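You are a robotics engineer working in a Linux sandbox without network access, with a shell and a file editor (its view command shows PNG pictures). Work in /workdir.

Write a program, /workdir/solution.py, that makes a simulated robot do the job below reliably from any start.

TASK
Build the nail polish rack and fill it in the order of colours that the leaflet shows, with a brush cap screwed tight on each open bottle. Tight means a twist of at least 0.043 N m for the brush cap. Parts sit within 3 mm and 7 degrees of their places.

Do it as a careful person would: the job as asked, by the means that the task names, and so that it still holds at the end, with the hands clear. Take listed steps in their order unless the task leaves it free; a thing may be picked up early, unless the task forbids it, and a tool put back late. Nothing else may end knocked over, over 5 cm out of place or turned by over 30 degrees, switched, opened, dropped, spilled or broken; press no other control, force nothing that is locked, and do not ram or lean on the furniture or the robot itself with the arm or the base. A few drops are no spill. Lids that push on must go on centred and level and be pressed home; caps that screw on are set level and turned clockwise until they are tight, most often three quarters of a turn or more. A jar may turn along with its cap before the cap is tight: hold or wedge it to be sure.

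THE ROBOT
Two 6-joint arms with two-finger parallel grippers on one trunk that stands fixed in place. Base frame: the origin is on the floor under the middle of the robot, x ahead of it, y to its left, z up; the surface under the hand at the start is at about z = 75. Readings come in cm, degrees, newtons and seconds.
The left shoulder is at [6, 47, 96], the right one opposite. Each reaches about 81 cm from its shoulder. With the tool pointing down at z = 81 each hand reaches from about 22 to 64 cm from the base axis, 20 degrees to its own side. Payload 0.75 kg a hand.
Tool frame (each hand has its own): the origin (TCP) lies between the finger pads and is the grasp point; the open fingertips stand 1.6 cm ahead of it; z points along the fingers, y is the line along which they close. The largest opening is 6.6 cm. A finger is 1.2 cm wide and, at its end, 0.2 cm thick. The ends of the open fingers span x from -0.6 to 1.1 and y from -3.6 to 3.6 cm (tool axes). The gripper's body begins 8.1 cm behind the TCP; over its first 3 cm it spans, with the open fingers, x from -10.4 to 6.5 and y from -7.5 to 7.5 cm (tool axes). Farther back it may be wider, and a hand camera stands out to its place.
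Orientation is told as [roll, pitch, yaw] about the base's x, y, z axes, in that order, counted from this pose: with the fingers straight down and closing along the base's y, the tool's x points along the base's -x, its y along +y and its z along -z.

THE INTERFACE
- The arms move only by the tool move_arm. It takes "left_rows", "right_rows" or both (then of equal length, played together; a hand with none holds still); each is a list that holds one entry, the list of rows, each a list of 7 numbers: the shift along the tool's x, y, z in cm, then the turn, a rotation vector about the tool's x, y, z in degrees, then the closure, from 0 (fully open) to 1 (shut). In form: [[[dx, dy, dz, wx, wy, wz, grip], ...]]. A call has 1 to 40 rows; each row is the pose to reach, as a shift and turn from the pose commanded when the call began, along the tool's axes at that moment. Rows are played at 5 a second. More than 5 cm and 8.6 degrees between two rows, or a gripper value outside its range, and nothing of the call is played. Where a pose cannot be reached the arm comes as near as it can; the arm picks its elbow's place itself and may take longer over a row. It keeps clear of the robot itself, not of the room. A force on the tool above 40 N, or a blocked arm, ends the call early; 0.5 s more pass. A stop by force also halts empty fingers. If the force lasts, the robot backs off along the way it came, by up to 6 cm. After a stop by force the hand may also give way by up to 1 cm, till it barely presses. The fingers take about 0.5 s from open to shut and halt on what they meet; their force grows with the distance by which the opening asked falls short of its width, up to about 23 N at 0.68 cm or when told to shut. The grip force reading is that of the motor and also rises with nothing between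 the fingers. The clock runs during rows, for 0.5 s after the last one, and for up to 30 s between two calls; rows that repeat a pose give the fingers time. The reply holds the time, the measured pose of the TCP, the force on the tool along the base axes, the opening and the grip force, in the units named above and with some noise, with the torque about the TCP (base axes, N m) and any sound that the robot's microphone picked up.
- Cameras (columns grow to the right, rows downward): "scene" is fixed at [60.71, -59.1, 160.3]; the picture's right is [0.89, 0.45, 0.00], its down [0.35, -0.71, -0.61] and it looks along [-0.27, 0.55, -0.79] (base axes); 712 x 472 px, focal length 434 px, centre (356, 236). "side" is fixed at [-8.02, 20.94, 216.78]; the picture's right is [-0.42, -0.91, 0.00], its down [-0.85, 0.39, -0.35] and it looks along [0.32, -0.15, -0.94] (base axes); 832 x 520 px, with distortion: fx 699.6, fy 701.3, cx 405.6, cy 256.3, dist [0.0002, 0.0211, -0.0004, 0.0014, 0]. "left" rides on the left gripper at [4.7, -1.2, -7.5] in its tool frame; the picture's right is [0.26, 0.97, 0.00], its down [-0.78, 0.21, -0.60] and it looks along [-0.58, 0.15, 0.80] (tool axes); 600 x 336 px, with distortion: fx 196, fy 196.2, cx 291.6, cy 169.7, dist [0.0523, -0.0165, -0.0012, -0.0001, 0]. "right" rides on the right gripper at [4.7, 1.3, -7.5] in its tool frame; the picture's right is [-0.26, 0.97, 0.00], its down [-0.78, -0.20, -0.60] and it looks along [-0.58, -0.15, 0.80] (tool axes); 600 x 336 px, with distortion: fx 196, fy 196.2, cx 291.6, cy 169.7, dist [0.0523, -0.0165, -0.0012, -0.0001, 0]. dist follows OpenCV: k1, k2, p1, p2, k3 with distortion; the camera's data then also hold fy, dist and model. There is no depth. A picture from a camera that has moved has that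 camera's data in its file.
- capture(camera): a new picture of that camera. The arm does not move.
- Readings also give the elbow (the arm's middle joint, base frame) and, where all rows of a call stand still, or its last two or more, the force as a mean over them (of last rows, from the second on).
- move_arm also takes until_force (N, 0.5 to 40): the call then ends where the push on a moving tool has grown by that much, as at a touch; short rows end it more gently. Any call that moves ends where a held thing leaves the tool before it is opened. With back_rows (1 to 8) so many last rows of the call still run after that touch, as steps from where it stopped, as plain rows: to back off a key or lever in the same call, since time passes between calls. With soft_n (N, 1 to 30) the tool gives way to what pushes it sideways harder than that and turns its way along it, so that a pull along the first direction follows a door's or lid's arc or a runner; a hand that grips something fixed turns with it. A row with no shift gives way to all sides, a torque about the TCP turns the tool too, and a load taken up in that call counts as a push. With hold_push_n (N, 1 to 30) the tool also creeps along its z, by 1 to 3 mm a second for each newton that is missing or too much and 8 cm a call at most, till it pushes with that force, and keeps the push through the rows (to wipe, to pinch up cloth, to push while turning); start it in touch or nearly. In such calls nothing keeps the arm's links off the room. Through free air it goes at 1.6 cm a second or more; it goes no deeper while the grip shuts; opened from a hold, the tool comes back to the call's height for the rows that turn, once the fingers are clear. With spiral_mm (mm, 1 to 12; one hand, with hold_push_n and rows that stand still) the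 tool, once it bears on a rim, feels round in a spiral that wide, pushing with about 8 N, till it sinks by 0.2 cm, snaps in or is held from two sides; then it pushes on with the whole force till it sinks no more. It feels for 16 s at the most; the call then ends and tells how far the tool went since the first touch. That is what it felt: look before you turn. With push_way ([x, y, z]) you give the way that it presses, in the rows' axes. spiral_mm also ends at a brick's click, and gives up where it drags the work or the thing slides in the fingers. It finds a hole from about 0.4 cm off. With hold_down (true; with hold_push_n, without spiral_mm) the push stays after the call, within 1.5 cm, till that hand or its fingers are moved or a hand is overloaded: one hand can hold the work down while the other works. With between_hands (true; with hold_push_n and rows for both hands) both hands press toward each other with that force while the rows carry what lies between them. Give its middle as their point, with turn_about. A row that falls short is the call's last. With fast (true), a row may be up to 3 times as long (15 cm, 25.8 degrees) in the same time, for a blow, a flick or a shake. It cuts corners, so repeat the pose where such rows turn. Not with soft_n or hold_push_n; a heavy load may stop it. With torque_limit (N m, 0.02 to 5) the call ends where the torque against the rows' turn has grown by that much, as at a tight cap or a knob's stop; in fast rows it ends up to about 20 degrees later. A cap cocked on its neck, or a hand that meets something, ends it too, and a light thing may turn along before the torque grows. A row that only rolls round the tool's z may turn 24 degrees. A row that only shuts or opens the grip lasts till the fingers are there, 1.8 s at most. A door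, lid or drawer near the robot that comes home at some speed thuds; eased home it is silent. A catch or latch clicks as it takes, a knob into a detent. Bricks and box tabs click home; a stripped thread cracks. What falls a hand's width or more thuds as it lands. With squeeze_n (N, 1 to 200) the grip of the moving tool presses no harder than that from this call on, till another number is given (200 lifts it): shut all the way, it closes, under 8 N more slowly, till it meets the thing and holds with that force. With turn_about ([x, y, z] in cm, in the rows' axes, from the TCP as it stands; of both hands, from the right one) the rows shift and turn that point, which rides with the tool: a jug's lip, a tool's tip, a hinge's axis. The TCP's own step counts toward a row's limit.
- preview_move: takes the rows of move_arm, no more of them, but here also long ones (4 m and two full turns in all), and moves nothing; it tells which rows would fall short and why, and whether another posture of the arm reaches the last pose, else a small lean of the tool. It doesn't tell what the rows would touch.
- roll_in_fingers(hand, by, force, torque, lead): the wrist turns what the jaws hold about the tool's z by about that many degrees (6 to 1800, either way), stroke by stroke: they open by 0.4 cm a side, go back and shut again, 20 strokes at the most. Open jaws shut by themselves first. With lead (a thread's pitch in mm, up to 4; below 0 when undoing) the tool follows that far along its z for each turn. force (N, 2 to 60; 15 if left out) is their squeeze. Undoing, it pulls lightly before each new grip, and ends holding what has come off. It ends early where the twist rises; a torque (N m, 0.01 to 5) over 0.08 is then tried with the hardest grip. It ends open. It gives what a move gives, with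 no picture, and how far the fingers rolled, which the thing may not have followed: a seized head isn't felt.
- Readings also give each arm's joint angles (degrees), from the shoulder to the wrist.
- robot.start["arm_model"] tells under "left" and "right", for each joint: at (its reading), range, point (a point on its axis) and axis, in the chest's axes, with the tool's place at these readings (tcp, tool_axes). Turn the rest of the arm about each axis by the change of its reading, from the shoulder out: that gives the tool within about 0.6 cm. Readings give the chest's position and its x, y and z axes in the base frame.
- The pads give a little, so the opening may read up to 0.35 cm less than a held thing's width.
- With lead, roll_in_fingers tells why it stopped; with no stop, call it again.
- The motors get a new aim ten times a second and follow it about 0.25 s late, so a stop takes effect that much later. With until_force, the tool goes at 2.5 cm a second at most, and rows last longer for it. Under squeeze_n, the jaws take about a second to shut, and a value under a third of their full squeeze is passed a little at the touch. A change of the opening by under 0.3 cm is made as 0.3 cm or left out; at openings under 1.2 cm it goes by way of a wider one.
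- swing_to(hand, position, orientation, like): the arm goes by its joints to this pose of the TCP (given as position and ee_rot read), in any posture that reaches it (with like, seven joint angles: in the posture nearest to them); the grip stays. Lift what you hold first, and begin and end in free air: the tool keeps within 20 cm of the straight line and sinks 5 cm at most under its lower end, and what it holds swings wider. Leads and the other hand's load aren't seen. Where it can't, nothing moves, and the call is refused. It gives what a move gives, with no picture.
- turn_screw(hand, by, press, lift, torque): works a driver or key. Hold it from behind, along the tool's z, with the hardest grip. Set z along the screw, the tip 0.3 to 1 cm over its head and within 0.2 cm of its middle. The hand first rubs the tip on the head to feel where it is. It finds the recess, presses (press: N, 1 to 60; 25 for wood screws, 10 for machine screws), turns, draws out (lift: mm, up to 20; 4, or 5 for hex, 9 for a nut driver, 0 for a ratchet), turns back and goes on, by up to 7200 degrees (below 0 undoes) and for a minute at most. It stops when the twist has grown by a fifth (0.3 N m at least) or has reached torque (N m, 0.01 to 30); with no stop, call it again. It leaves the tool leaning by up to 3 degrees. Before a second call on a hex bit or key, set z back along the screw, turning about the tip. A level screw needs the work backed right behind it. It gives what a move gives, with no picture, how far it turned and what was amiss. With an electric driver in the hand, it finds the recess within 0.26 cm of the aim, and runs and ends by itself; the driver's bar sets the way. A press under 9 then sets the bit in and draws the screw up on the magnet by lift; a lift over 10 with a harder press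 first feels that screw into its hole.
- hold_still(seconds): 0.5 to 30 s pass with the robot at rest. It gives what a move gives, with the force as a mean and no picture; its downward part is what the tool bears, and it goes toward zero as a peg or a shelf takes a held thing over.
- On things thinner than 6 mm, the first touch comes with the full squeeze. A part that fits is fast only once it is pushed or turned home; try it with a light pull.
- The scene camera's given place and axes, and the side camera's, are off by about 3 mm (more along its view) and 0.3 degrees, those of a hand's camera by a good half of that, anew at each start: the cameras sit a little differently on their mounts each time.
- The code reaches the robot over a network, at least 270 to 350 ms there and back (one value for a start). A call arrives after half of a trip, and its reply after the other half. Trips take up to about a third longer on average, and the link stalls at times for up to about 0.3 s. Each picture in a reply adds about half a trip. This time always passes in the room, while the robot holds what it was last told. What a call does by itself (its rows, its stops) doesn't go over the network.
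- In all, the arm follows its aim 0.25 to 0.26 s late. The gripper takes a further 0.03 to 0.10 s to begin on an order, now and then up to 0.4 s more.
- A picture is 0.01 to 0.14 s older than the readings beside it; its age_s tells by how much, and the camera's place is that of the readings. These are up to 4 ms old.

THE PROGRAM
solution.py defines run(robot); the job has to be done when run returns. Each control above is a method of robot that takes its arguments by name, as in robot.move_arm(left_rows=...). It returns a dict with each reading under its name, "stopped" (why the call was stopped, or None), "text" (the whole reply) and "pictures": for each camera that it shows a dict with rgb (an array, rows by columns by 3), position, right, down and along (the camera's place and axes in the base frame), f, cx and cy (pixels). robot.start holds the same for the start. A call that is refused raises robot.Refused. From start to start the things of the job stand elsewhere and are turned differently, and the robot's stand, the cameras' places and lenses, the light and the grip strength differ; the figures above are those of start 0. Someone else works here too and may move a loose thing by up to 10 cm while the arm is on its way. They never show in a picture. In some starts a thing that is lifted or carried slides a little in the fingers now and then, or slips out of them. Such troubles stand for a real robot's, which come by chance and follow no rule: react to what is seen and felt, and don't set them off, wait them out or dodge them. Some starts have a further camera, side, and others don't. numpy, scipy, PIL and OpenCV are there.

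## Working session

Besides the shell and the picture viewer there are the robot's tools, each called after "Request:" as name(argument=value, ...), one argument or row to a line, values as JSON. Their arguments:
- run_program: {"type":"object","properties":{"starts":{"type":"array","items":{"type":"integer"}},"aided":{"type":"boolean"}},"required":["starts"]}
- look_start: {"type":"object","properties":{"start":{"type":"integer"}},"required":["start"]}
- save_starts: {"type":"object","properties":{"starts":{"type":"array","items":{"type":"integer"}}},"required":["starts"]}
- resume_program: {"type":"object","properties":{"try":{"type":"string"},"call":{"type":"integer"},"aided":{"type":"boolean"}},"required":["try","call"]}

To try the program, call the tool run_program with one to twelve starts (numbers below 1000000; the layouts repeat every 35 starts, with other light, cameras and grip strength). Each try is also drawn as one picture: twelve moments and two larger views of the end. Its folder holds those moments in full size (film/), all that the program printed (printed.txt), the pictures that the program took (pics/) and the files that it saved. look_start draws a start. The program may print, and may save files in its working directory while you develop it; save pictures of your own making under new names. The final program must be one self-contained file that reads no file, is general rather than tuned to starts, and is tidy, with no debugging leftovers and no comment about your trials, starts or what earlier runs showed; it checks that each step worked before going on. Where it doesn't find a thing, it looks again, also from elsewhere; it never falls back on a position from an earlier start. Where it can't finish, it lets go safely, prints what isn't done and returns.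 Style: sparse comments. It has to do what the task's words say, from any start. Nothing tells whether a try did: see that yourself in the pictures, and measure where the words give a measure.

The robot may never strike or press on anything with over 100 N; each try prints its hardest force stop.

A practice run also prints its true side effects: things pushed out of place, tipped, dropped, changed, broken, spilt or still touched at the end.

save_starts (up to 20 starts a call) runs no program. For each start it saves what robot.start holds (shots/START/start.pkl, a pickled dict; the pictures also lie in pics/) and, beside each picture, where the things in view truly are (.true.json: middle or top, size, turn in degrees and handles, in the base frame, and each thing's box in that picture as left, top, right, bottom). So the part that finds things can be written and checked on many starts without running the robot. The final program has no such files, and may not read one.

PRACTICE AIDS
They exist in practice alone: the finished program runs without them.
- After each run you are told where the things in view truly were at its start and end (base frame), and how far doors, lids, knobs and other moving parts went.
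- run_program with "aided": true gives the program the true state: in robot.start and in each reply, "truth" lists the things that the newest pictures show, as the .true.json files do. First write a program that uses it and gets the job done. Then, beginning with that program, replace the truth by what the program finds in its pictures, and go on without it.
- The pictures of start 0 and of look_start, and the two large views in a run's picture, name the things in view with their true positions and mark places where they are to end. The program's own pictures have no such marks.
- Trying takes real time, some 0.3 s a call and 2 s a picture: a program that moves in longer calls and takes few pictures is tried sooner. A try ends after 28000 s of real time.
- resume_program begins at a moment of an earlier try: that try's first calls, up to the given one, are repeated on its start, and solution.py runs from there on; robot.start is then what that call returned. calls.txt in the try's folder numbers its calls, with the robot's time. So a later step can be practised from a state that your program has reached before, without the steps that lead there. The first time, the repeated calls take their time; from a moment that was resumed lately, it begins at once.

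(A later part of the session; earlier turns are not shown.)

```bash
cd /workdir && cat parts/a_math.py parts/b_shapes.py parts/c_gripper.py parts/d_filter.py
```

```text
"""Builds the nail polish rack, fills it as the leaflet shows and screws the brush caps on.

Lengths are in cm and angles in degrees. Poses are 4 x 4 matrices.
"""
import copy
import functools
import itertools

import cv2
import numpy as np
from scipy.ndimage import gaussian_filter
from scipy.optimize import linear_sum_assignment
from scipy.spatial.transform import Rotation

cv2.setNumThreads(1)

EX, EY, UP = np.eye(3)
RAD = np.pi / 180
FINGERS_DOWN = np.diag([-1.0, 1.0, -1.0])


class Failed(Exception):
    """A step did not work out."""


class Lost(Failed):
    """A thing is not where it was thought to be."""

    def __init__(self, thing, how='is not where it was'):
        super().__init__(f'the {thing} {how}')
        self.thing, self.near = thing, thing.middle


# ---------------------------------------------------------------- poses

def unit(v):
    return v / (np.linalg.norm(v, axis=-1, keepdims=True) + 1e-12)


def norm(v):
    return float(np.linalg.norm(v))


def dots(a, b):
    return np.einsum('...i,...i->...', a, b)


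def cross(a, b):
    a, b = np.asarray(a), np.asarray(b)
    return a[..., [1, 2, 0]] * b[..., [2, 0, 1]] - a[..., [2, 0, 1]] * b[..., [1, 2, 0]]


def angle(a, b):
    return float(np.arccos(np.clip(unit(a) @ unit(b), -1, 1)) / RAD)


def wrap(a, period=360):
    return (a + period / 2) % period - period / 2


def turn(v):
    return cv2.Rodrigues(np.asarray(v, float) * RAD)[0]


def turn_of(R):
    return cv2.Rodrigues(np.ascontiguousarray(R))[0].ravel() / RAD


def rx(a):
    return turn([a, 0, 0])


def ry(a):
    return turn([0, a, 0])


def rz(a):
    return turn([0, 0, a])


def pose(R=None, p=(0, 0, 0)):
    T = np.eye(4)
    if R is not None:
        T[:3, :3] = R
    T[:3, 3] = p
    return T


def shift(*p):
    return pose(None, p if len(p) == 3 else p[0])


def flat(x, y, z, yaw):
    return pose(rz(yaw), (x, y, z))


def yaw_of(T):
    return float(np.arctan2(T[1, 0], T[0, 0]) / RAD)


def inv(T):
    return pose(T[:3, :3].T, -T[:3, :3].T @ T[:3, 3])


def apply(T, points):
    return np.asarray(points) @ T[:3, :3].T + T[:3, 3]


def twist(x):
    return pose(turn(x[3:]), x[:3])


def untwist(T):
    return np.r_[T[:3, 3], turn_of(T[:3, :3])]


def gap(A, B):
    """Distance and angle between two poses."""
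    d = untwist(inv(A) @ B)
    return norm(d[:3]), norm(d[3:])


def between(A, B, share):
    return A @ twist(share * untwist(inv(A) @ B))


def adjoint(T):
    A = np.zeros((6, 6))
    A[:3, :3] = A[3:, 3:] = T[:3, :3]
    A[:3, 3:] = cross(T[:3, 3], T[:3, :3].T).T * RAD
    return A


def frame(z, x):
    """Rotation with its z axis along z and its x axis as near to x as can be."""
    z = unit(np.asarray(z, float))
    y = unit(cross(z, x))
    return np.array([cross(y, z), y, z]).T


def heading(a):
    return np.array([np.cos(a * RAD), np.sin(a * RAD), 0.0])


# ---------------------------------------------------------------- arm kinematics

UPPER_ARM, FOREARM, HAND, BEND = 30.585, 30.0, 19.97, 11.227
SHOULDER = {'left': np.array([6.0, 47, 96]), 'right': np.array([6.0, -47, 96])}
JOINT_LOW = np.array([-170, -95, BEND + 18, -130, 10, -168])
JOINT_HIGH = np.array([170, 66, 165, 130, 121, 168])


def links(q):
    """Tool pose, joint axes and points on these axes, all from the shoulder."""
    A = rz(q[0])
    F = A @ ry(q[1] + q[2])
    rolled = F @ rz(q[3])
    R = rolled @ ry(q[4]) @ rz(q[5])
    elbow = UPPER_ARM * (A @ ry(q[1] + BEND))[:, 2]
    wrist = elbow + FOREARM * F[:, 2]
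    axes = np.array([UP, A[:, 1], A[:, 1], F[:, 2], rolled[:, 1], R[:, 2]])
    return pose(R, wrist + HAND * R[:, 2]), axes, np.array([0 * UP, 0 * UP, elbow, wrist, wrist, wrist])


def forward(q):
    return links(q)[0]


def inverse(T):
    w = T[:3, 3] - HAND * T[:3, 2]
    c = (w @ w - UPPER_ARM ** 2 - FOREARM ** 2) / (2 * UPPER_ARM * FOREARM)
    if abs(c) > 1:
        return None
    bend = np.arccos(c)
    lean = np.arctan2(np.hypot(w[0], w[1]), w[2]) - np.arctan2(FOREARM * np.sin(bend), UPPER_ARM + FOREARM * c)
    waist = np.arctan2(w[1], w[0])
    M = (rz(waist / RAD) @ ry((lean + bend) / RAD)).T @ T[:3, :3]
    q = [waist, lean - BEND * RAD, bend + BEND * RAD, np.arctan2(M[1, 2], M[0, 2]),
         np.arccos(min(1.0, max(-1.0, M[2, 2]))), np.arctan2(M[2, 1], -M[2, 0])]
    return np.array(q) / RAD


def weight_torques(q):
    """Rough torque (N m) that the arm's own weight puts on each joint."""
    T, axes, points = links(q)
    elbow, wrist = points[2], points[3]
    centres = np.array([0.7 * elbow, (elbow + wrist) / 2, wrist + 9 * T[:3, 2]])
    masses = np.array([[0, 0, 0], [0.8, 0.75, 0.9], [0, 0.75, 0.9], [0, 0, 0.9], [0, 0, 0.9], [0, 0, 0]])
    levers = (masses[:, :, None] * (centres - points[:, None])).sum(1)
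    return dots(cross(levers, -0.0981 * UP), axes)


# ---------------------------------------------------------------- shapes

TABLE, TRAY_TOP, TRAY_HALF = 75.0, 75.6, (15.0, 14.0)
SLOT_X, SLOT_Y, BASE_TOP = 8.2, (-3.85, 6.25), 0.75
ROW_PITCH, ROW_RISE, POCKET_PITCH = 4.7, 2.6, 4.8
SIDE_STEP, TAB_HALF, TAB_HEIGHT, SIDE_FOOT, TONGUE_HALF = 0.4, 0.8, 1.4, -3.4, 5.0
POCKET_DEPTH = 1.2
BODY_HALF, BODY_HEIGHT, BODY_CORNER = 1.35, 3.55, 0.35
NECK_RADIUS, BORE_RADIUS, NECK_TOP = 0.6, 0.35, 4.8
CAP_RADIUS, CAP_TOP_RADIUS, CAP_LENGTH, BRUSH_TIP, CAP_SEAT = 0.9, 0.78, 3.4, -2.4, 3.7
BRIGHTER, DARKER, EITHER = 1, -1, 2
ALL_ROUND, SQUARE = range(0, 360, 15), (0, 90, 180, 270)


class Shape:
    """Solids (middle, half size, radius of the upright corners) and points along the edges that show."""

    def __init__(self, solids, edges, paints=()):
        self.solids, self.edges, self.paints = np.array(solids, float), np.vstack(edges), paints
        self.skin = np.vstack([skin_of(s) for s in self.solids])


def solid(x, y, z, corner=0.0):
    return [*np.mean([x, y, z], 1), *np.ptp([x, y, z], axis=1) / 2, corner]


def rod(radius, z, x=0.0, y=0.0):
    return solid((x - radius, x + radius), (y - radius, y + radius), z, radius)


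def skin_of(s, step=0.7):
    """Points all over the surface of a solid."""
    step = max(step, s[3:6].max() / 10)
    grid = np.stack(np.meshgrid(*[np.linspace(-1, 1, 2 + int(2 * h / step)) for h in s[3:6]]), -1).reshape(-1, 3)
    points = grid[np.abs(grid).max(1) > 0.999] * s[3:6]
    core = np.clip(points[:, :2], s[6] - s[3:5], s[3:5] - s[6])
    out = points[:, :2] - core
    points[:, :2] = core + unit(out) * np.minimum(np.linalg.norm(out, axis=1, keepdims=True), s[6])
    return points + s[:3]


def edge(a, b, face, other, step, radius=0.0, crease=0, outline=EITHER, paint=0):
    """Points along an edge between two faces. crease and outline tell how the inner side compares
    with the outer one when both faces show, or only one; paint is the kind of colour inside."""
    a, b = np.array(a, float), np.array(b, float)
    length = norm(b - a)
    trim = min(0.12, length / 4)
    count = max(1, round((length - 2 * trim) / step))
    share = (trim + (np.arange(count) + 0.5) / count * (length - 2 * trim)) / length
    rows = np.empty((count, 16))
    rows[:, :3] = a + share[:, None] * (b - a)
    rows[:, 3:] = [*unit(b - a), *face, *other, 0, crease, outline, paint]
    rows[:, 12] = np.interp(share, (0, 1), np.broadcast_to(radius, 2))
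    return rows


def rim(x, y, z, step, facing=1, hole=False, **looks):
    """The four edges of a level rectangle."""
    corners = [(x[0], y[0], z), (x[1], y[0], z), (x[1], y[1], z), (x[0], y[1], z)]
    walls = np.array([-EY, EX, EY, -EX]) * (-1 if hole else 1)
    return np.vstack([edge(corners[i], corners[(i + 1) % 4], facing * UP, walls[i], step, **looks) for i in range(4)])


def uprights(x, y, z, step, **looks):
    return np.vstack([edge((x * i, y * j, z[0]), (x * i, y * j, z[1]), EX * i, EY * j, step, **looks)
                      for i in (-1, 1) for j in (-1, 1)])


def ring(radius, z, count, facing=1, hole=False, **looks):
    rows = []
    for a in np.arange(count) * 360 / count:
        out, along = heading(a), heading(a + 90) * 0.01
        at = out * radius + z * UP
        rows.append(edge(at - along, at + along, facing * UP, -out if hole else out, 1, **looks))
    return np.vstack(rows)


def hole(x, y, z, step):
    return rim(x, y, z, step, hole=True, crease=BRIGHTER, outline=BRIGHTER)


def both(h):
    return -h, h


def base_shape():
    x, y = both(10), both(8.8)
    slots = [hole((s - 0.33, s + 0.33), SLOT_Y, BASE_TOP, 0.35) for s in both(SLOT_X)]
    return Shape([solid(x, y, both(BASE_TOP))],
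                 slots + [rim(x, y, BASE_TOP, 0.6, crease=BRIGHTER), rim(x, y, -BASE_TOP, 0.9, -1, outline=DARKER)])


def tray_shape(fittings):
    x, y = both(TRAY_HALF[0]), both(TRAY_HALF[1])
    return Shape([solid(x, y, (-0.6, 0)), *fittings],
                 [rim(x, y, 0, 0.7, outline=DARKER), rim(x, y, -0.6, 0.7, -1, outline=DARKER)])


def tier_shape():
    x, y = both(9.4), both(2.1)
    pockets = [hole((c - 1.4, c + 1.4), both(1.4), 0.8, 0.35) for c in (-POCKET_PITCH, 0, POCKET_PITCH)]
    holes = [hole((c - 0.35, c + 0.35), both(0.85), 0.8, 0.3) for c in both(SLOT_X)]
    return Shape([solid(x, y, both(0.8))],
                 pockets + holes + [rim(x, y, 0.8, 0.5, crease=BRIGHTER), rim(x, y, -0.8, 0.9, -1)])


def side_shape():
    x, end = both(0.3), 1.5 * ROW_PITCH
    solids = [solid(x, both(TONGUE_HALF), (-4.4, SIDE_FOOT))]
    path = [(-TONGUE_HALF, -4.4), (-TONGUE_HALF, SIDE_FOOT), (-end, SIDE_FOOT)]
    for row in (-1, 0, 1):
        y, z = row * ROW_PITCH, SIDE_STEP + row * ROW_RISE
        solids += [solid(x, (y - ROW_PITCH / 2, y + ROW_PITCH / 2), (SIDE_FOOT, z)),
                   solid(x, (y - TAB_HALF, y + TAB_HALF), (z, z + TAB_HEIGHT))]
        path += [(y - ROW_PITCH / 2, z), (y - TAB_HALF, z), (y - TAB_HALF, z + TAB_HEIGHT),
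                 (y + TAB_HALF, z + TAB_HEIGHT), (y + TAB_HALF, z), (y + ROW_PITCH / 2, z)]
    path += [(end, SIDE_FOOT), (TONGUE_HALF, SIDE_FOOT), (TONGUE_HALF, -4.4)]
    edges = []
    for a, b in zip(path, path[1:] + path[:1]):
        out = unit(np.array([0, a[1] - b[1], b[0] - a[0]]))
        edges += [edge((0.3 * s, *a), (0.3 * s, *b), out, s * EX, 0.35, crease=EITHER) for s in (-1, 1)]
    return Shape(solids, edges)


def cap_parts(z):
    top, looks = z + CAP_LENGTH, dict(outline=DARKER, paint=2)
    wall = uprights(0, 0, (z, top), 0.16, radius=(CAP_RADIUS, CAP_TOP_RADIUS), **looks)
    return [rod(CAP_RADIUS, (z, top))], [wall, ring(CAP_TOP_RADIUS, top, 18, **looks), ring(CAP_RADIUS, z, 18, -1, **looks)]


def cap_shape():
    solids, edges = cap_parts(0)
    brush = uprights(0, 0, (BRUSH_TIP, BRUSH_TIP + 1), 0.13, radius=(0.12, 0.18), outline=DARKER)
    return Shape(solids + [rod(0.17, (BRUSH_TIP, 0))], edges + [brush], (2, 0))


def bottle_shape(capped):
    core = BODY_HALF - BODY_CORNER
    solids = [solid(both(BODY_HALF), both(BODY_HALF), (0, BODY_HEIGHT), BODY_CORNER)]
    edges = [uprights(core, core, (0.25, BODY_HEIGHT - 0.2), 0.2, radius=BODY_CORNER, paint=1)]
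    for (z, r, facing), a in itertools.product(((0.2, 0.2, -1), (BODY_HEIGHT - 0.12, 0.12, 1)), SQUARE):
        middle, along = heading(a) * (BODY_HALF - r) + z * UP, heading(a + 90) * core
        edges.append(edge(middle - along, middle + along, facing * UP, heading(a), 0.2, radius=r, paint=1))
    if capped:
        more, others = cap_parts(CAP_SEAT)
        return Shape(solids + more, edges + others, (1, 2))
    edges += [ring(BORE_RADIUS, NECK_TOP, 12, hole=True, crease=BRIGHTER, outline=BRIGHTER), ring(NECK_RADIUS, NECK_TOP, 16),
              uprights(0, 0, (BODY_HEIGHT + 0.25, NECK_TOP), 0.2, radius=NECK_RADIUS)]
    return Shape(solids + [rod(NECK_RADIUS, (BODY_HEIGHT, NECK_TOP))], edges, (1, 0))


def leaflet_shape():
    x, y = both(21), (0, 30)
    return Shape([solid(x, y, (-13, -0.1))], [rim(x, y, 0, 0.8, crease=EITHER), rim(*MAP, 0, 0.3, crease=DARKER)])


def dryer_shape():
    x, y, corner = 9.5, 10.7, 4.5
    edges = [uprights(x - corner, y - corner, (1.5, 6.5), 0.5, radius=corner)]
    for a, (half, other) in zip(SQUARE, ((x, y), (y, x)) * 2):
        for z, radius, facing in ((1.2, 1.2, -1), (6.2, 2.8, 1)):
            middle, along = heading(a) * (half - radius) + z * UP, heading(a + 90) * (other - corner)
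            edges.append(edge(middle - along, middle + along, facing * UP, heading(a), 0.5, radius=radius))
    return Shape([solid(both(x), both(y), (0, 7.4), corner), solid(both(x - 0.9), both(y - 0.9), (7.4, 9.3), corner)], edges)


MAP, MAP_MIDDLE, MAP_PITCH = ((6.5, 14.15), (1.6, 8.35)), np.array([10.32, 5.4, 0]), np.array([1.83, 1.8, 0])
BASE, TIER, SIDE, CAP = base_shape(), tier_shape(), side_shape(), cap_shape()
LEAFLET, DRYER = leaflet_shape(), dryer_shape()
BOTTLE = {capped: bottle_shape(capped) for capped in (False, True)}
HOLDERS = [(x, -11.4) for x in both(7.6)]
STANDS = [(11.45, y, 2.7) for y in (-10.5, -3.5, 3.5, 10.5)]
TRAY = {'left': tray_shape([solid((x - 5.8, x + 5.8), (y + 0.35 * s, y + s), (0, 1.1)) for x, y in HOLDERS for s in (-1, 1)]),
        'right': tray_shape([rod(1.25, (0, z), x, y) for x, y, z in STANDS])}


# ---------------------------------------------------------------- gripper

OPEN, TIP, PAD_X = 6.6, 1.65, 0.3
# Cross-sections of a finger: z, its two x limits, and how far its inner and outer face stand off the gap.
FINGER = np.array([[TIP, -0.2, 0.85, 0.0, 0.2], [-1.5, -1.25, 1.5, 0.2, 1.45], [-3.4, -1.9, 1.9, 0.35, 2.3],
                   [-4.6, -2.3, 2.6, 0.4, 2.7], [-6.5, -2.6, 2.7, 0.4, 3.0]])
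FINGER_LINES = np.array([[[0.85, 0.03, TIP], [1.48, 1.43, -1.5]], [[-0.17, 0.01, TIP], [-1.22, 0.28, -1.5]]])
HAND_SOLIDS = np.array([solid(both(2.6), both(7.5), (-9.6, -6.5)), solid((3.4, 6.4), both(2.6), (-10.5, -6.4)),
                        solid((-10.5, -2.6), both(2.7), (-13.2, -8.1)), solid(both(3.4), both(3.8), (-15, -9.6)),
                        solid(both(3.0), both(3.0), (-23, -15))])
HAND_SKIN = np.vstack([skin_of(s, 1.7) for s in HAND_SOLIDS])


def finger_section(z):
    return np.array([np.interp(-z, -FINGER[:, 0], FINGER[:, k]) for k in range(1, 5)])


def finger_skin():
    points = []
    for z in (TIP, 1.3, 0.9, 0.4, -0.2, -0.8, -1.5, -2.1, -2.7, -3.4, -4, -4.6, -5.5, -6.5):
        x0, x1, y0, y1 = finger_section(z)
        xs = np.linspace(x0, x1, 2 + int((x1 - x0) / 0.9))
        points += [(x, y, z) for x in xs for y in (y0, y1)]
        points += [(x, (y0 + y1) / 2, z) for x in (x0, x1) if y1 - y0 > 1]
    return np.array(points)


FINGER_SKIN = finger_skin()


def both_fingers(points, width):
    one = points + EY * width / 2
    return np.vstack([one, one * (1, -1, 1)])


def gripper_skin(width):
    return np.vstack([both_fingers(FINGER_SKIN, width), HAND_SKIN])


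def gripper_solids(width):
    solids = list(HAND_SOLIDS)
    cuts = (TIP, 0.7, -0.4, -1.6, -3.0, -6.5)
    for front, back in zip(cuts, cuts[1:]):
        x0, x1, _, y = finger_section(back)
        solids += [solid((x0, x1), (s * width / 2, s * (width / 2 + y)), (back, front)) for s in (-1, 1)]
    return np.array(solids)


def finger_edges():
    """The outlines by which a hand's camera finds its own open fingers."""
    edges = []
    for s in (-1, 1):
        outer, inner = (FINGER_LINES + EY * OPEN / 2) * (1, s, 1)
        edges += [edge(a, b, out, out, 0.12, outline=DARKER)
                  for a, b, out in ((*outer, s * EY), (*inner, -s * EY - EX), (outer[0], inner[0], UP))]
    return np.vstack(edges)


# ---------------------------------------------------------------- what is known, and how well

class Filter:
    """One Kalman filter over the errors of the arms, the cameras and the poses of all things."""

    SIZE = 260

    def __init__(self):
        self.x = np.zeros(self.SIZE)
        self.P = np.zeros((self.SIZE, self.SIZE))
        self.used = 0

    def block(self, spread):
        part = slice(self.used, self.used + len(spread))
        self.used = part.stop
        self.restart(part, np.diag(np.square(spread)))
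        return part

    def restart(self, part, covariance):
        self.x[part] = self.P[part] = self.P[:, part] = 0
        self.P[part, part] = covariance

    def fade(self, part, keep, spread):
        self.x[part] *= keep
        self.P[part] *= keep
        self.P[:, part] *= keep
        self.P[part, part] += np.diag(np.square(spread)) * (1 - keep ** 2)

    def own(self, part, T):
        """How a frame at T moves in the world with its six errors."""
        J = np.zeros((6, self.SIZE))
        J[:, part] = adjoint(T)
        return J


def spread_about(T, axes, spread):
    """Covariance of the pose T in its own frame, from spreads along and about other axes."""
    A = adjoint(pose(T[:3, :3].T @ axes))
    return A @ np.diag(np.square(spread)) @ A.T


class Thing:
    """A rigid thing. It lies in the world, or rides on a holder: a hand or the rack's base."""

    def __init__(self, known, kind, shape, T, spread, colour=None):
        self.known, self.kind, self.shape, self.colour = known, kind, shape, colour
        self.part = known.block(np.ones(6))
        self.holder, self.anchor = None, T
        self.place, self.identified = None, kind != 'bottle'
        self.put(T, spread)

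    def __str__(self):
        return f'{self.colour} {self.kind}' if self.colour else self.kind

    def likeness(self, shares, paint):
        return 0.5 + 0.5 * verdicts(self.colour)[paint[:, None], tone_cell(shares)]

    @property
    def local(self):
        return self.anchor @ twist(self.known.x[self.part])

    @property
    def T(self):
        return self.local if self.holder is None else self.holder.T @ self.local

    @property
    def at(self):
        return self.T[:3, 3]

    @property
    def middle(self):
        return apply(self.T, self.shape.solids[0, :3])

    def jacobian(self):
        J = self.known.own(self.part, self.T)
        return J if self.holder is None else J + self.holder.jacobian()

    def put(self, T, spread, holder=None):
        """Start anew from the pose T; it and its spread are told in the holder's axes."""
        self.holder, self.anchor = holder, T
        self.known.restart(self.part, spread_about(T, np.eye(3), spread))

    def doubt(self, spread):
        self.known.P[self.part, self.part] += spread_about(self.local, np.eye(3), spread)

    def hand_over(self, holder):
        """Change the holder and keep what is known of the pose."""
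        known, T = self.known, self.T
        B = adjoint(inv(T)) @ (self.jacobian() - (0 if holder is None else holder.jacobian()))
        known.P[self.part] = B @ known.P
        known.P[:, self.part] = known.P @ B.T
        known.x[self.part] = 0
        self.holder, self.anchor = holder, T if holder is None else inv(holder.T) @ T

    def spread_from(self, other, point):
        """How unsure a point of this thing is, as seen from another frame."""
        B = adjoint(inv(self.T @ shift(point))) @ (self.jacobian() - other.jacobian())
        return np.sqrt(np.maximum(np.diag(B @ self.known.P @ B.T), 0))


class Solids:
    """Many solids in the world, to measure distances and to block rays."""

    def __init__(self, placed):
        placed = [(T, s) for T, s in placed if len(s)]
        self.R = np.concatenate([np.broadcast_to(T[:3, :3], (len(s), 3, 3)) for T, s in placed])
        self.middle = np.vstack([apply(T, s[:, :3]) for T, s in placed])
        self.half = np.vstack([s[:, 3:6] for _, s in placed])
        self.corner = np.concatenate([s[:, 6] for _, s in placed])
        extent = (np.abs(self.R) * self.half[:, None]).sum(2)
        self.low, self.high = self.middle - extent, self.middle + extent

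    def near(self, low, high):
        return np.flatnonzero(((self.low < high) & (self.high > low)).all(1))

    def distance(self, points, most=2.0):
        """Signed distance of each point from the nearest solid, counted up to most."""
        k = self.near(points.min(0) - most, points.max(0) + most)
        found = np.full(len(points), float(most))
        k_at, p_at = np.nonzero(((points > self.low[k, None] - most) & (points < self.high[k, None] + most)).all(2))
        if len(p_at):
            k = k[k_at]
            d = np.abs(np.einsum('ni,nij->nj', points[p_at] - self.middle[k], self.R[k])) - self.half[k]
            x, y = d[:, 0] + self.corner[k], d[:, 1] + self.corner[k]
            side = np.hypot(np.maximum(x, 0), np.maximum(y, 0)) + np.minimum(np.maximum(x, y), 0) - self.corner[k]
            d = np.hypot(np.maximum(side, 0), np.maximum(d[:, 2], 0)) + np.minimum(np.maximum(side, d[:, 2]), 0)
            np.minimum.at(found, p_at, d)
        return found

    def hide(self, eye, points, spare=0.15):
        """Which points cannot be seen from the eye."""
        k = self.near(np.minimum(points.min(0), eye), np.maximum(points.max(0), eye))
        half = self.half[k] - 0.05 - 0.3 * self.corner[k, None] * (1, 1, 0)
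        start = np.einsum('ki,kij->kj', eye - self.middle[k], self.R[k])
        outside = (np.abs(start) > half).any(1)
        k, half, start = k[outside], half[outside, None], start[outside, None]
        ray = points - eye
        step = 1 / (ray @ self.R[k] + 1e-9)
        a, b = (-half - start) * step, (half - start) * step
        enter, leave = np.minimum(a, b).max(2), np.maximum(a, b).min(2)
        return ((enter < leave) & (leave > 0) & (enter < 1 - spare / np.linalg.norm(ray, axis=1))).any(0)
```

```bash
cd /workdir && cat parts/d_palette.py parts/e_vision.py
```

```text
# ---------------------------------------------------------------- colours

# Each colour as a share of the table's, and between which brightnesses it shows.
TINTS = {'red': (1, 0.25, 0.24, 0.26, 1.05), 'orange': (1, 0.53, 0.14, 0.33, 1.25), 'yellow': (1, 0.87, 0.18, 0.33, 1.3),
         'green': (0.47, 1, 0.47, 0.2, 1.0), 'teal': (0.36, 0.9, 1, 0.28, 1.25), 'blue': (0.29, 0.44, 1, 0.22, 1.1),
         'purple': (0.69, 0.39, 1, 0.19, 0.95), 'pink': (1, 0.62, 0.86, 0.34, 1.3), 'brown': (1, 0.67, 0.53, 0.13, 0.66),
         'black': (0.8, 0.84, 1, 0.08, 0.42), 'white': (0.8, 0.86, 1, 0.55, 1.7),
         'table': (1, 1, 1, 0.42, 1.3), 'tray': (1, 0.8, 0.65, 0.42, 0.98), 'wood': (1, 0.93, 0.82, 0.5, 1.3)}
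WARMER = {'black': 2.0, 'brown': 1.6, 'tray': 0.4}
BLUR = {'brown': (0.9, 1.2, 1), 'tray': (0.7, 1, 1)}
GLOSSES = (0, 1), (0.006, 0.6), (0.015, 0.4), (0.03, 0.25), (0.06, 0.15), (0.1, 0.08)
TONE = {name: k for k, name in enumerate(TINTS)}
PAINTS, GROUND = list(TINTS)[:9], [TONE['table'], TONE['tray'], TONE['wood']]
TONE_LOW, TONE_CELL, TONE_CELLS = np.array([-1.3, -1.3, -2.6]), np.array([0.04, 0.04, 0.1]), (74, 80, 34)


def tone_cell(shares):
    """Cell of a colour in the space of two hues and brightness."""
    r, g, b = np.moveaxis(np.log(shares + 0.08), -1, 0)
    cell = ((np.stack([r - g, g - b, (r + g + b) / 3], -1) - TONE_LOW) / TONE_CELL).astype(np.int32)
    return np.ravel_multi_index(np.moveaxis(cell, -1, 0), TONE_CELLS, mode='clip').astype(np.int32)


def palette():
    """For each cell, how likely it is each of the colours, in shade, gloss and warm reflected light."""
    table = []
    for name, (*tint, dim, bright) in TINTS.items():
        count = np.zeros(np.prod(TONE_CELLS), np.float32)
        light = np.geomspace(dim, bright, 40)[:, None]
        shade = np.interp(light, (dim, bright), (1, 0.1))
        for (gloss, weight), warmth in itertools.product(GLOSSES if name in PAINTS else ((0, 3),), np.linspace(0, 1, 6)):
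            warm = 1 - warmth * WARMER.get(name, 1) * np.array([0, 0.1, 0.22]) * shade
            mirrored = gloss * (np.array([0.7, 0.8, 1]) + warmth * shade * (0.4, 0.2, -0.15))
            np.add.at(count, tone_cell(((light * tint * warm) ** 2.2 + mirrored) ** (1 / 2.2)), weight)
        blur = BLUR.get(name, (1.5, 2, 1) if name in PAINTS else (1.1, 1.1, 1))
        table.append(gaussian_filter(count.reshape(TONE_CELLS), blur).ravel())
    table = np.array(table).T
    return table / (table.sum(1, keepdims=True) + 0.002)


PALETTE = palette()


@functools.cache
def verdicts(colour):
    """How much each cell speaks for the neck or brush, the body of this colour, and the cap."""
    worth = np.zeros((3, len(TINTS)), np.float32)
    worth[:, GROUND] = -1
    worth[0, [TONE['white'], TONE['black']]] = 1, 0.3
    worth[2, [TONE['black'], TONE['brown'], TONE['white']]] = 1, 0.4, 0.1
    if colour:
        worth[1, [TONE['white'], TONE['black'], TONE[colour]]] = -0.1, -0.15, 1
        worth[[0, 2], TONE[colour]] = -0.2
    return worth @ PALETTE.T


# ---------------------------------------------------------------- pictures and edges

class View:
    """A picture with its camera. The place of a hand's camera follows from the filter."""

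    def __init__(self, picture, arm=None):
        self.rgb = np.ascontiguousarray(picture['rgb'][..., :3], np.uint8)
        self.height, self.width = self.rgb.shape[:2]
        self.focal = np.array([picture['f'], picture.get('fy', picture['f'])])
        self.centre = np.array([picture['cx'], picture['cy']]) - 0.5
        self.lens = np.array(picture.get('dist', np.zeros(5)), float)
        self.given = pose(frame(picture['along'], picture['right']), picture['position'])
        self.arm, self.cache = arm, {}
        self.clear = np.ones((self.height, self.width), bool)
        if arm:
            self.stance, self.opening = arm.stance, arm.width
            self.mask_fingers()

    def mask_fingers(self):
        covered = np.zeros((self.height, self.width), np.uint8)
        eye = inv(self.arm.eye @ twist(self.arm.known.x[self.arm.eye_part]))
        for front, back in zip(FINGER, FINGER[1:]):
            corners = np.array([(c[i], c[j], c[0]) for c in (front, back) for i in (1, 2) for j in (3, 4)])
            for half in np.split(both_fingers(corners, self.opening), 2):
                hull = cv2.convexHull(np.round(self.pixels(apply(eye, half))).astype(np.int32))
                cv2.fillConvexPoly(covered, hull, 1)
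        self.clear = cv2.dilate(covered, np.ones((5, 5), np.uint8)) == 0

    def unmasked(self):
        twin = copy.copy(self)
        twin.clear, twin.cache = np.ones_like(self.clear), {}
        return twin

    @property
    def T(self):
        if self.arm is None:
            return self.given
        return self.arm.pose_at(self.stance) @ self.arm.eye @ twist(self.arm.known.x[self.arm.eye_part])

    def jacobian(self):
        if self.arm is None:
            return 0
        return self.arm.jacobian(self.stance) + self.arm.known.own(self.arm.eye_part, self.T)

    def slack(self):
        """Spread of the camera's pose that the filter does not keep."""
        if self.arm is None:
            return np.array([0.3, 0.3, 0.5, 0.3, 0.3, 0.3])
        return np.repeat([0.018, 0.035], 3) if self.stance is self.arm.stance else WANDER

    def kept(self, name, make):
        if name not in self.cache:
            self.cache[name] = make()
        return self.cache[name]

    @property
    def image(self):
        return self.kept('image', lambda: cv2.GaussianBlur(self.rgb.astype(np.float32), (0, 0), 0.6))

    @property
    def tones(self):
        return self.kept('tones', lambda: tone_cell(self.image / self.arm.white))

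    def spots(self, points):
        """Rows and columns of points, their distances, and which of them show."""
        seen = apply(inv(self.T), points)
        uv, far = self.pixels(seen), np.sqrt(dots(seen, seen))
        u, v = (np.clip(uv[..., k] + 0.5, 0, size - 1).astype(int) for k, size in enumerate((self.width, self.height)))
        return (v, u), far, self.shows(uv) & (seen[..., 2] > 0.5 * far)

    def pixels(self, seen):
        z = np.maximum(seen[..., 2], 0.3)
        x, y = seen[..., 0] / z, seen[..., 1] / z
        k1, k2, p1, p2, k3 = self.lens
        r2 = np.minimum(x * x + y * y, 3.6)
        gain = 1 + r2 * (k1 + r2 * (k2 + r2 * k3))
        return np.stack([x * gain + 2 * p1 * x * y + p2 * (r2 + 2 * x * x),
                         y * gain + 2 * p2 * x * y + p1 * (r2 + 2 * y * y)], -1) * self.focal + self.centre

    def project(self, points):
        return self.pixels(apply(inv(self.T), points))

    def sample(self, image, uv):
        flat_uv = uv.astype(np.float32).reshape(-1, uv.shape[-2], 2)
        found = cv2.remap(image, flat_uv, None, cv2.INTER_LINEAR, borderMode=cv2.BORDER_REPLICATE)
        return found.reshape(uv.shape[:-1] + image.shape[2:])

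    def shows(self, uv):
        u, v = (np.clip(uv[..., k] + 0.5, 0, size - 1).astype(int) for k, size in enumerate((self.width, self.height)))
        return (u > 1) & (u < self.width - 2) & (v > 1) & (v < self.height - 2) & self.clear[v, u]

    def slopes(self):
        def make():
            light = cv2.GaussianBlur(np.log(self.rgb.mean(2, dtype=np.float32) + 15), (0, 0), 1.6)
            return np.dstack(np.gradient(light)[::-1]) * self.clear[..., None]
        return self.kept('slopes', make)


class Sight:
    """The edges of a shape that one view should show, with the shape at the pose seen (in the camera's axes)."""

    def __init__(self, view, edges, seen, blockers=None):
        self.view, self.seen = view, seen
        eye = inv(seen)[:3, 3]
        ray = unit(edges[:, :3] - eye)
        face, other = -dots(edges[:, 6:9], ray), -dots(edges[:, 9:12], ray)
        outline = (face * other < 0) | (face == other)
        crease = ~outline & (face > 0.05) & (other > 0) & (edges[:, 13] != 0)
        out = unit(cross(edges[:, 3:6], ray))
        out *= np.sign(dots(out, edges[:, 9:12] + edges[:, 6:9] * np.where(outline, 1, -1)[:, None]))[:, None]
        points = edges[:, :3] + edges[:, 12:13] * out
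        inside = apply(seen, points)
        uv = view.pixels(inside)
        stretch = np.linalg.norm(view.pixels(apply(seen, points + 0.1 * edges[:, 3:6])) - uv, axis=1)
        keep = (outline | crease) & (inside[:, 2] > 1.5) & view.shows(uv) & (np.abs(dots(edges[:, 3:6], ray)) < 0.97)
        keep &= np.hypot(inside[:, 0], inside[:, 1]) < 1.8 * inside[:, 2]
        if blockers is not None and keep.any():
            T = view.T @ seen
            keep[keep] = ~blockers.hide(view.T[:3, 3], apply(T, points[keep]))
        self.points, self.along, self.out = points[keep], edges[keep, 3:6], out[keep]
        self.sense = np.where(outline, edges[:, 14], edges[:, 13])[keep]
        self.paint = edges[keep, 15].astype(int)
        self.share = np.clip(stretch[keep], 0.15, 1)
        self.count = len(self.points)

    def lay(self, error):
        """Pixels, outward normals and how a change of pose moves each point along its normal."""
        seen = self.seen @ twist(error)
        uv = self.view.pixels(apply(seen, self.points))
        along = unit(self.view.pixels(apply(seen, self.points + 0.02 * self.along)) - uv)
        normal = along[:, ::-1] * (1, -1)
        scale = dots(self.view.pixels(apply(seen, self.points + 0.02 * self.out)) - uv, normal) / 0.02
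        J = np.abs(scale)[:, None] * np.hstack([self.out, cross(self.points, self.out) * RAD])
        return uv, normal * np.sign(scale)[:, None], J

    def scores(self, errors, most=70):
        """Rough fit of many guesses at once."""
        k = np.unique(np.linspace(0, self.count - 1, most).astype(int))
        normal = self.lay(np.zeros(6))[1][k]
        moved = self.points[k] + errors[:, None, :3] + cross(errors[:, None, 3:] * RAD, self.points[k])
        uv = self.view.pixels(apply(self.seen, moved))
        rise = dots(self.view.sample(self.view.slopes(), uv), normal)
        rise = np.where(self.sense[k] == EITHER, np.abs(rise), -rise * self.sense[k])
        return (np.clip(rise / 0.05, -0.3, 1) * self.view.shows(uv)).mean(1) * self.share.sum()

    def measure(self, error, reach, likeness=None):
        """Offset (pixels) of the nearest fitting edge from each point, its weight, and the Jacobian."""
        view = self.view
        uv, normal, J = self.lay(error)
        steps = np.arange(-reach - 2, reach + 2.01, 0.5)
        line = uv[:, None] + steps[:, None] * normal[:, None]
        aside = (normal[:, ::-1] * (0.8, -0.8))[:, None]
        colours = (view.sample(view.image, line + aside) + view.sample(view.image, line - aside)) / 2
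        change = colours[:, 3:-1] - colours[:, 1:-3]
        size = np.sqrt(dots(change, change))
        darker = -change.sum(2) * self.sense[:, None] > 0
        strength = size * (darker | (self.sense[:, None] == EITHER)) / (colours[:, 2:-2].sum(2) / 3 + 25)
        strength *= view.shows(line[:, 2:-2])
        if self.paint.any():
            like = likeness(colours / view.arm.white, self.paint)
            like = np.pad(like, ((0, 0), (2, 2)), 'edge')
            inner, outer = np.maximum(like[:, :-8], like[:, 2:-6]), np.minimum(like[:, 8:], like[:, 6:-2])
            drop = np.clip((inner - outer) * 2.5, 0.05, 1) * np.clip(inner * 2, 0.05, 1)
            strength = np.where(self.paint[:, None] > 0, np.minimum(strength * 2, 0.25) * drop, strength)
        steps = steps[2:-2]
        peak = (size[:, 1:-1] >= size[:, :-2]) & (size[:, 1:-1] > size[:, 2:])
        merit = peak * np.minimum(strength[:, 1:-1], 0.2) * np.exp(-(steps[1:-1] / reach) ** 2)
        i, k = np.arange(self.count), merit.argmax(1) + 1
        a, b, c = size[i, k - 1], size[i, k], size[i, k + 1]
        offset = steps[k] + np.clip(0.25 * (a - c) / np.minimum(a - 2 * b + c, -1e-6), -0.25, 0.25)
        weight = (merit[i, k - 1] > 0) * np.clip((strength[i, k] - 0.02) / 0.06, 0, 1)
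        return offset, weight * self.share, J


class Match:
    """Fit of one shape to several views at once. prior is the covariance of its pose errors in all views."""

    def __init__(self, sights, prior, likeness=None):
        self.sights, self.prior, self.likeness = sights, prior, likeness
        self.stiff = np.linalg.inv(prior)
        self.total = sum(s.share.sum() for s in sights)
        self.blur = max(np.sqrt(dots(J @ prior[6 * i:6 * i + 6, 6 * i:6 * i + 6], J).mean())
                        for i, J in enumerate(s.lay(np.zeros(6))[2] for s in sights))
        self.error, self.information, self.support, self.merit = None, None, 0.0, -np.inf

    def guesses(self, count=3):
        random = np.random.default_rng(1)
        root = np.linalg.cholesky(self.prior)
        tries = random.standard_normal((int(np.clip(12 * self.blur ** 2, 150, 1500)), len(root))) * 1.2
        for width in (0.45, 0.25, 0.12, 0):
            errors = tries @ root.T
            score = sum(s.scores(errors[:, 6 * i:6 * i + 6]) for i, s in enumerate(self.sights))
            best = tries[np.argsort(0.002 * self.total * dots(tries, tries) - score)[:10]]
            tries = np.vstack([best, np.repeat(best, 25, 0) + width * random.standard_normal((250, len(root)))])
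        picked = []
        for guess in best:
            if all(norm(guess - other) > 0.6 for other in picked):
                picked.append(guess)
        return [root @ guess for guess in picked[:count]]

    def refine(self, error, reaches):
        size = len(error)
        for reach in reaches:
            found = [s.measure(error[6 * i:6 * i + 6], reach, self.likeness) for i, s in enumerate(self.sights)]
            step, information, pull = np.zeros(size), np.zeros((size, size)), np.zeros(size)
            for scale in np.geomspace(reach * 0.7, max(0.6, reach * 0.25), 3):
                for i, (offset, weight, J) in enumerate(found):
                    k = slice(6 * i, 6 * i + 6)
                    w = weight / (1 + ((offset - J @ step[k]) / scale) ** 2) ** 2 / 0.5 ** 2
                    information[k, k], pull[k] = J.T @ (w[:, None] * J), J.T @ (w * offset)
                step = np.linalg.solve(information + self.stiff, pull - self.stiff @ error)
            error = error + step
        hits = sum((np.minimum(2 * weight, s.share) * (np.abs(offset - J @ step[6 * i:6 * i + 6]) < 0.9)).sum()
                   for i, (s, (offset, weight, J)) in enumerate(zip(self.sights, found)))
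        surprise = error @ self.stiff @ error
        merit = hits / self.total - 0.002 * surprise
        if merit > self.merit:
            self.error, self.information, self.merit = error, information, merit
            self.support, self.surprise = hits / self.total, surprise

    def run(self):
        self.refine(np.zeros(len(self.prior)), (np.clip(round(2 * self.blur), 3, 7), 3, 2))
        if self.blur > 2.2 and self.merit < 0.9:
            for guess in self.guesses():
                self.refine(guess, (4, 3, 2))
        return self


def fit(known, frame_of, edges, views, blockers=None, likeness=None, floor=(0.008, 0.08)):
    """Match the edges of something with a pose and a Jacobian; None where too little of it is in view."""
    T, J = frame_of.T, frame_of.jacobian()
    sights = [Sight(v, edges, inv(v.T) @ T, blockers and blockers(v)) for v in views]
    sights = [s for s in sights if s.count >= 8]
    if not sights:
        return None
    B = np.vstack([adjoint(inv(T)) @ (J - s.view.jacobian()) for s in sights])
    prior = B @ known.P @ B.T
    for i, s in enumerate(sights):
        A = adjoint(inv(s.seen)) * s.view.slack()
        prior[6 * i:6 * i + 6, 6 * i:6 * i + 6] += A @ A.T + np.diag(np.repeat(floor, 3) ** 2)
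    match = Match(sights, prior, likeness).run()
    match.B, match.frame_of = B, frame_of
    return match


def believe(known, match):
    """Take a match into the filter."""
    gain = known.P @ match.B.T @ match.stiff
    wanted = [s.seen @ twist(e) for s, e in zip(match.sights, match.error.reshape(-1, 6))]
    known.x += gain @ match.error
    if np.abs(match.error).max() > 1:
        left = np.concatenate([untwist(inv(match.frame_of.T) @ s.view.T @ w) for s, w in zip(match.sights, wanted)])
        known.x += gain @ (left - match.error + match.B @ gain @ match.error)
    known.P -= gain @ (match.prior - np.linalg.inv(match.information + match.stiff)) @ gain.T
    known.P[:] = (known.P + known.P.T) / 2
```

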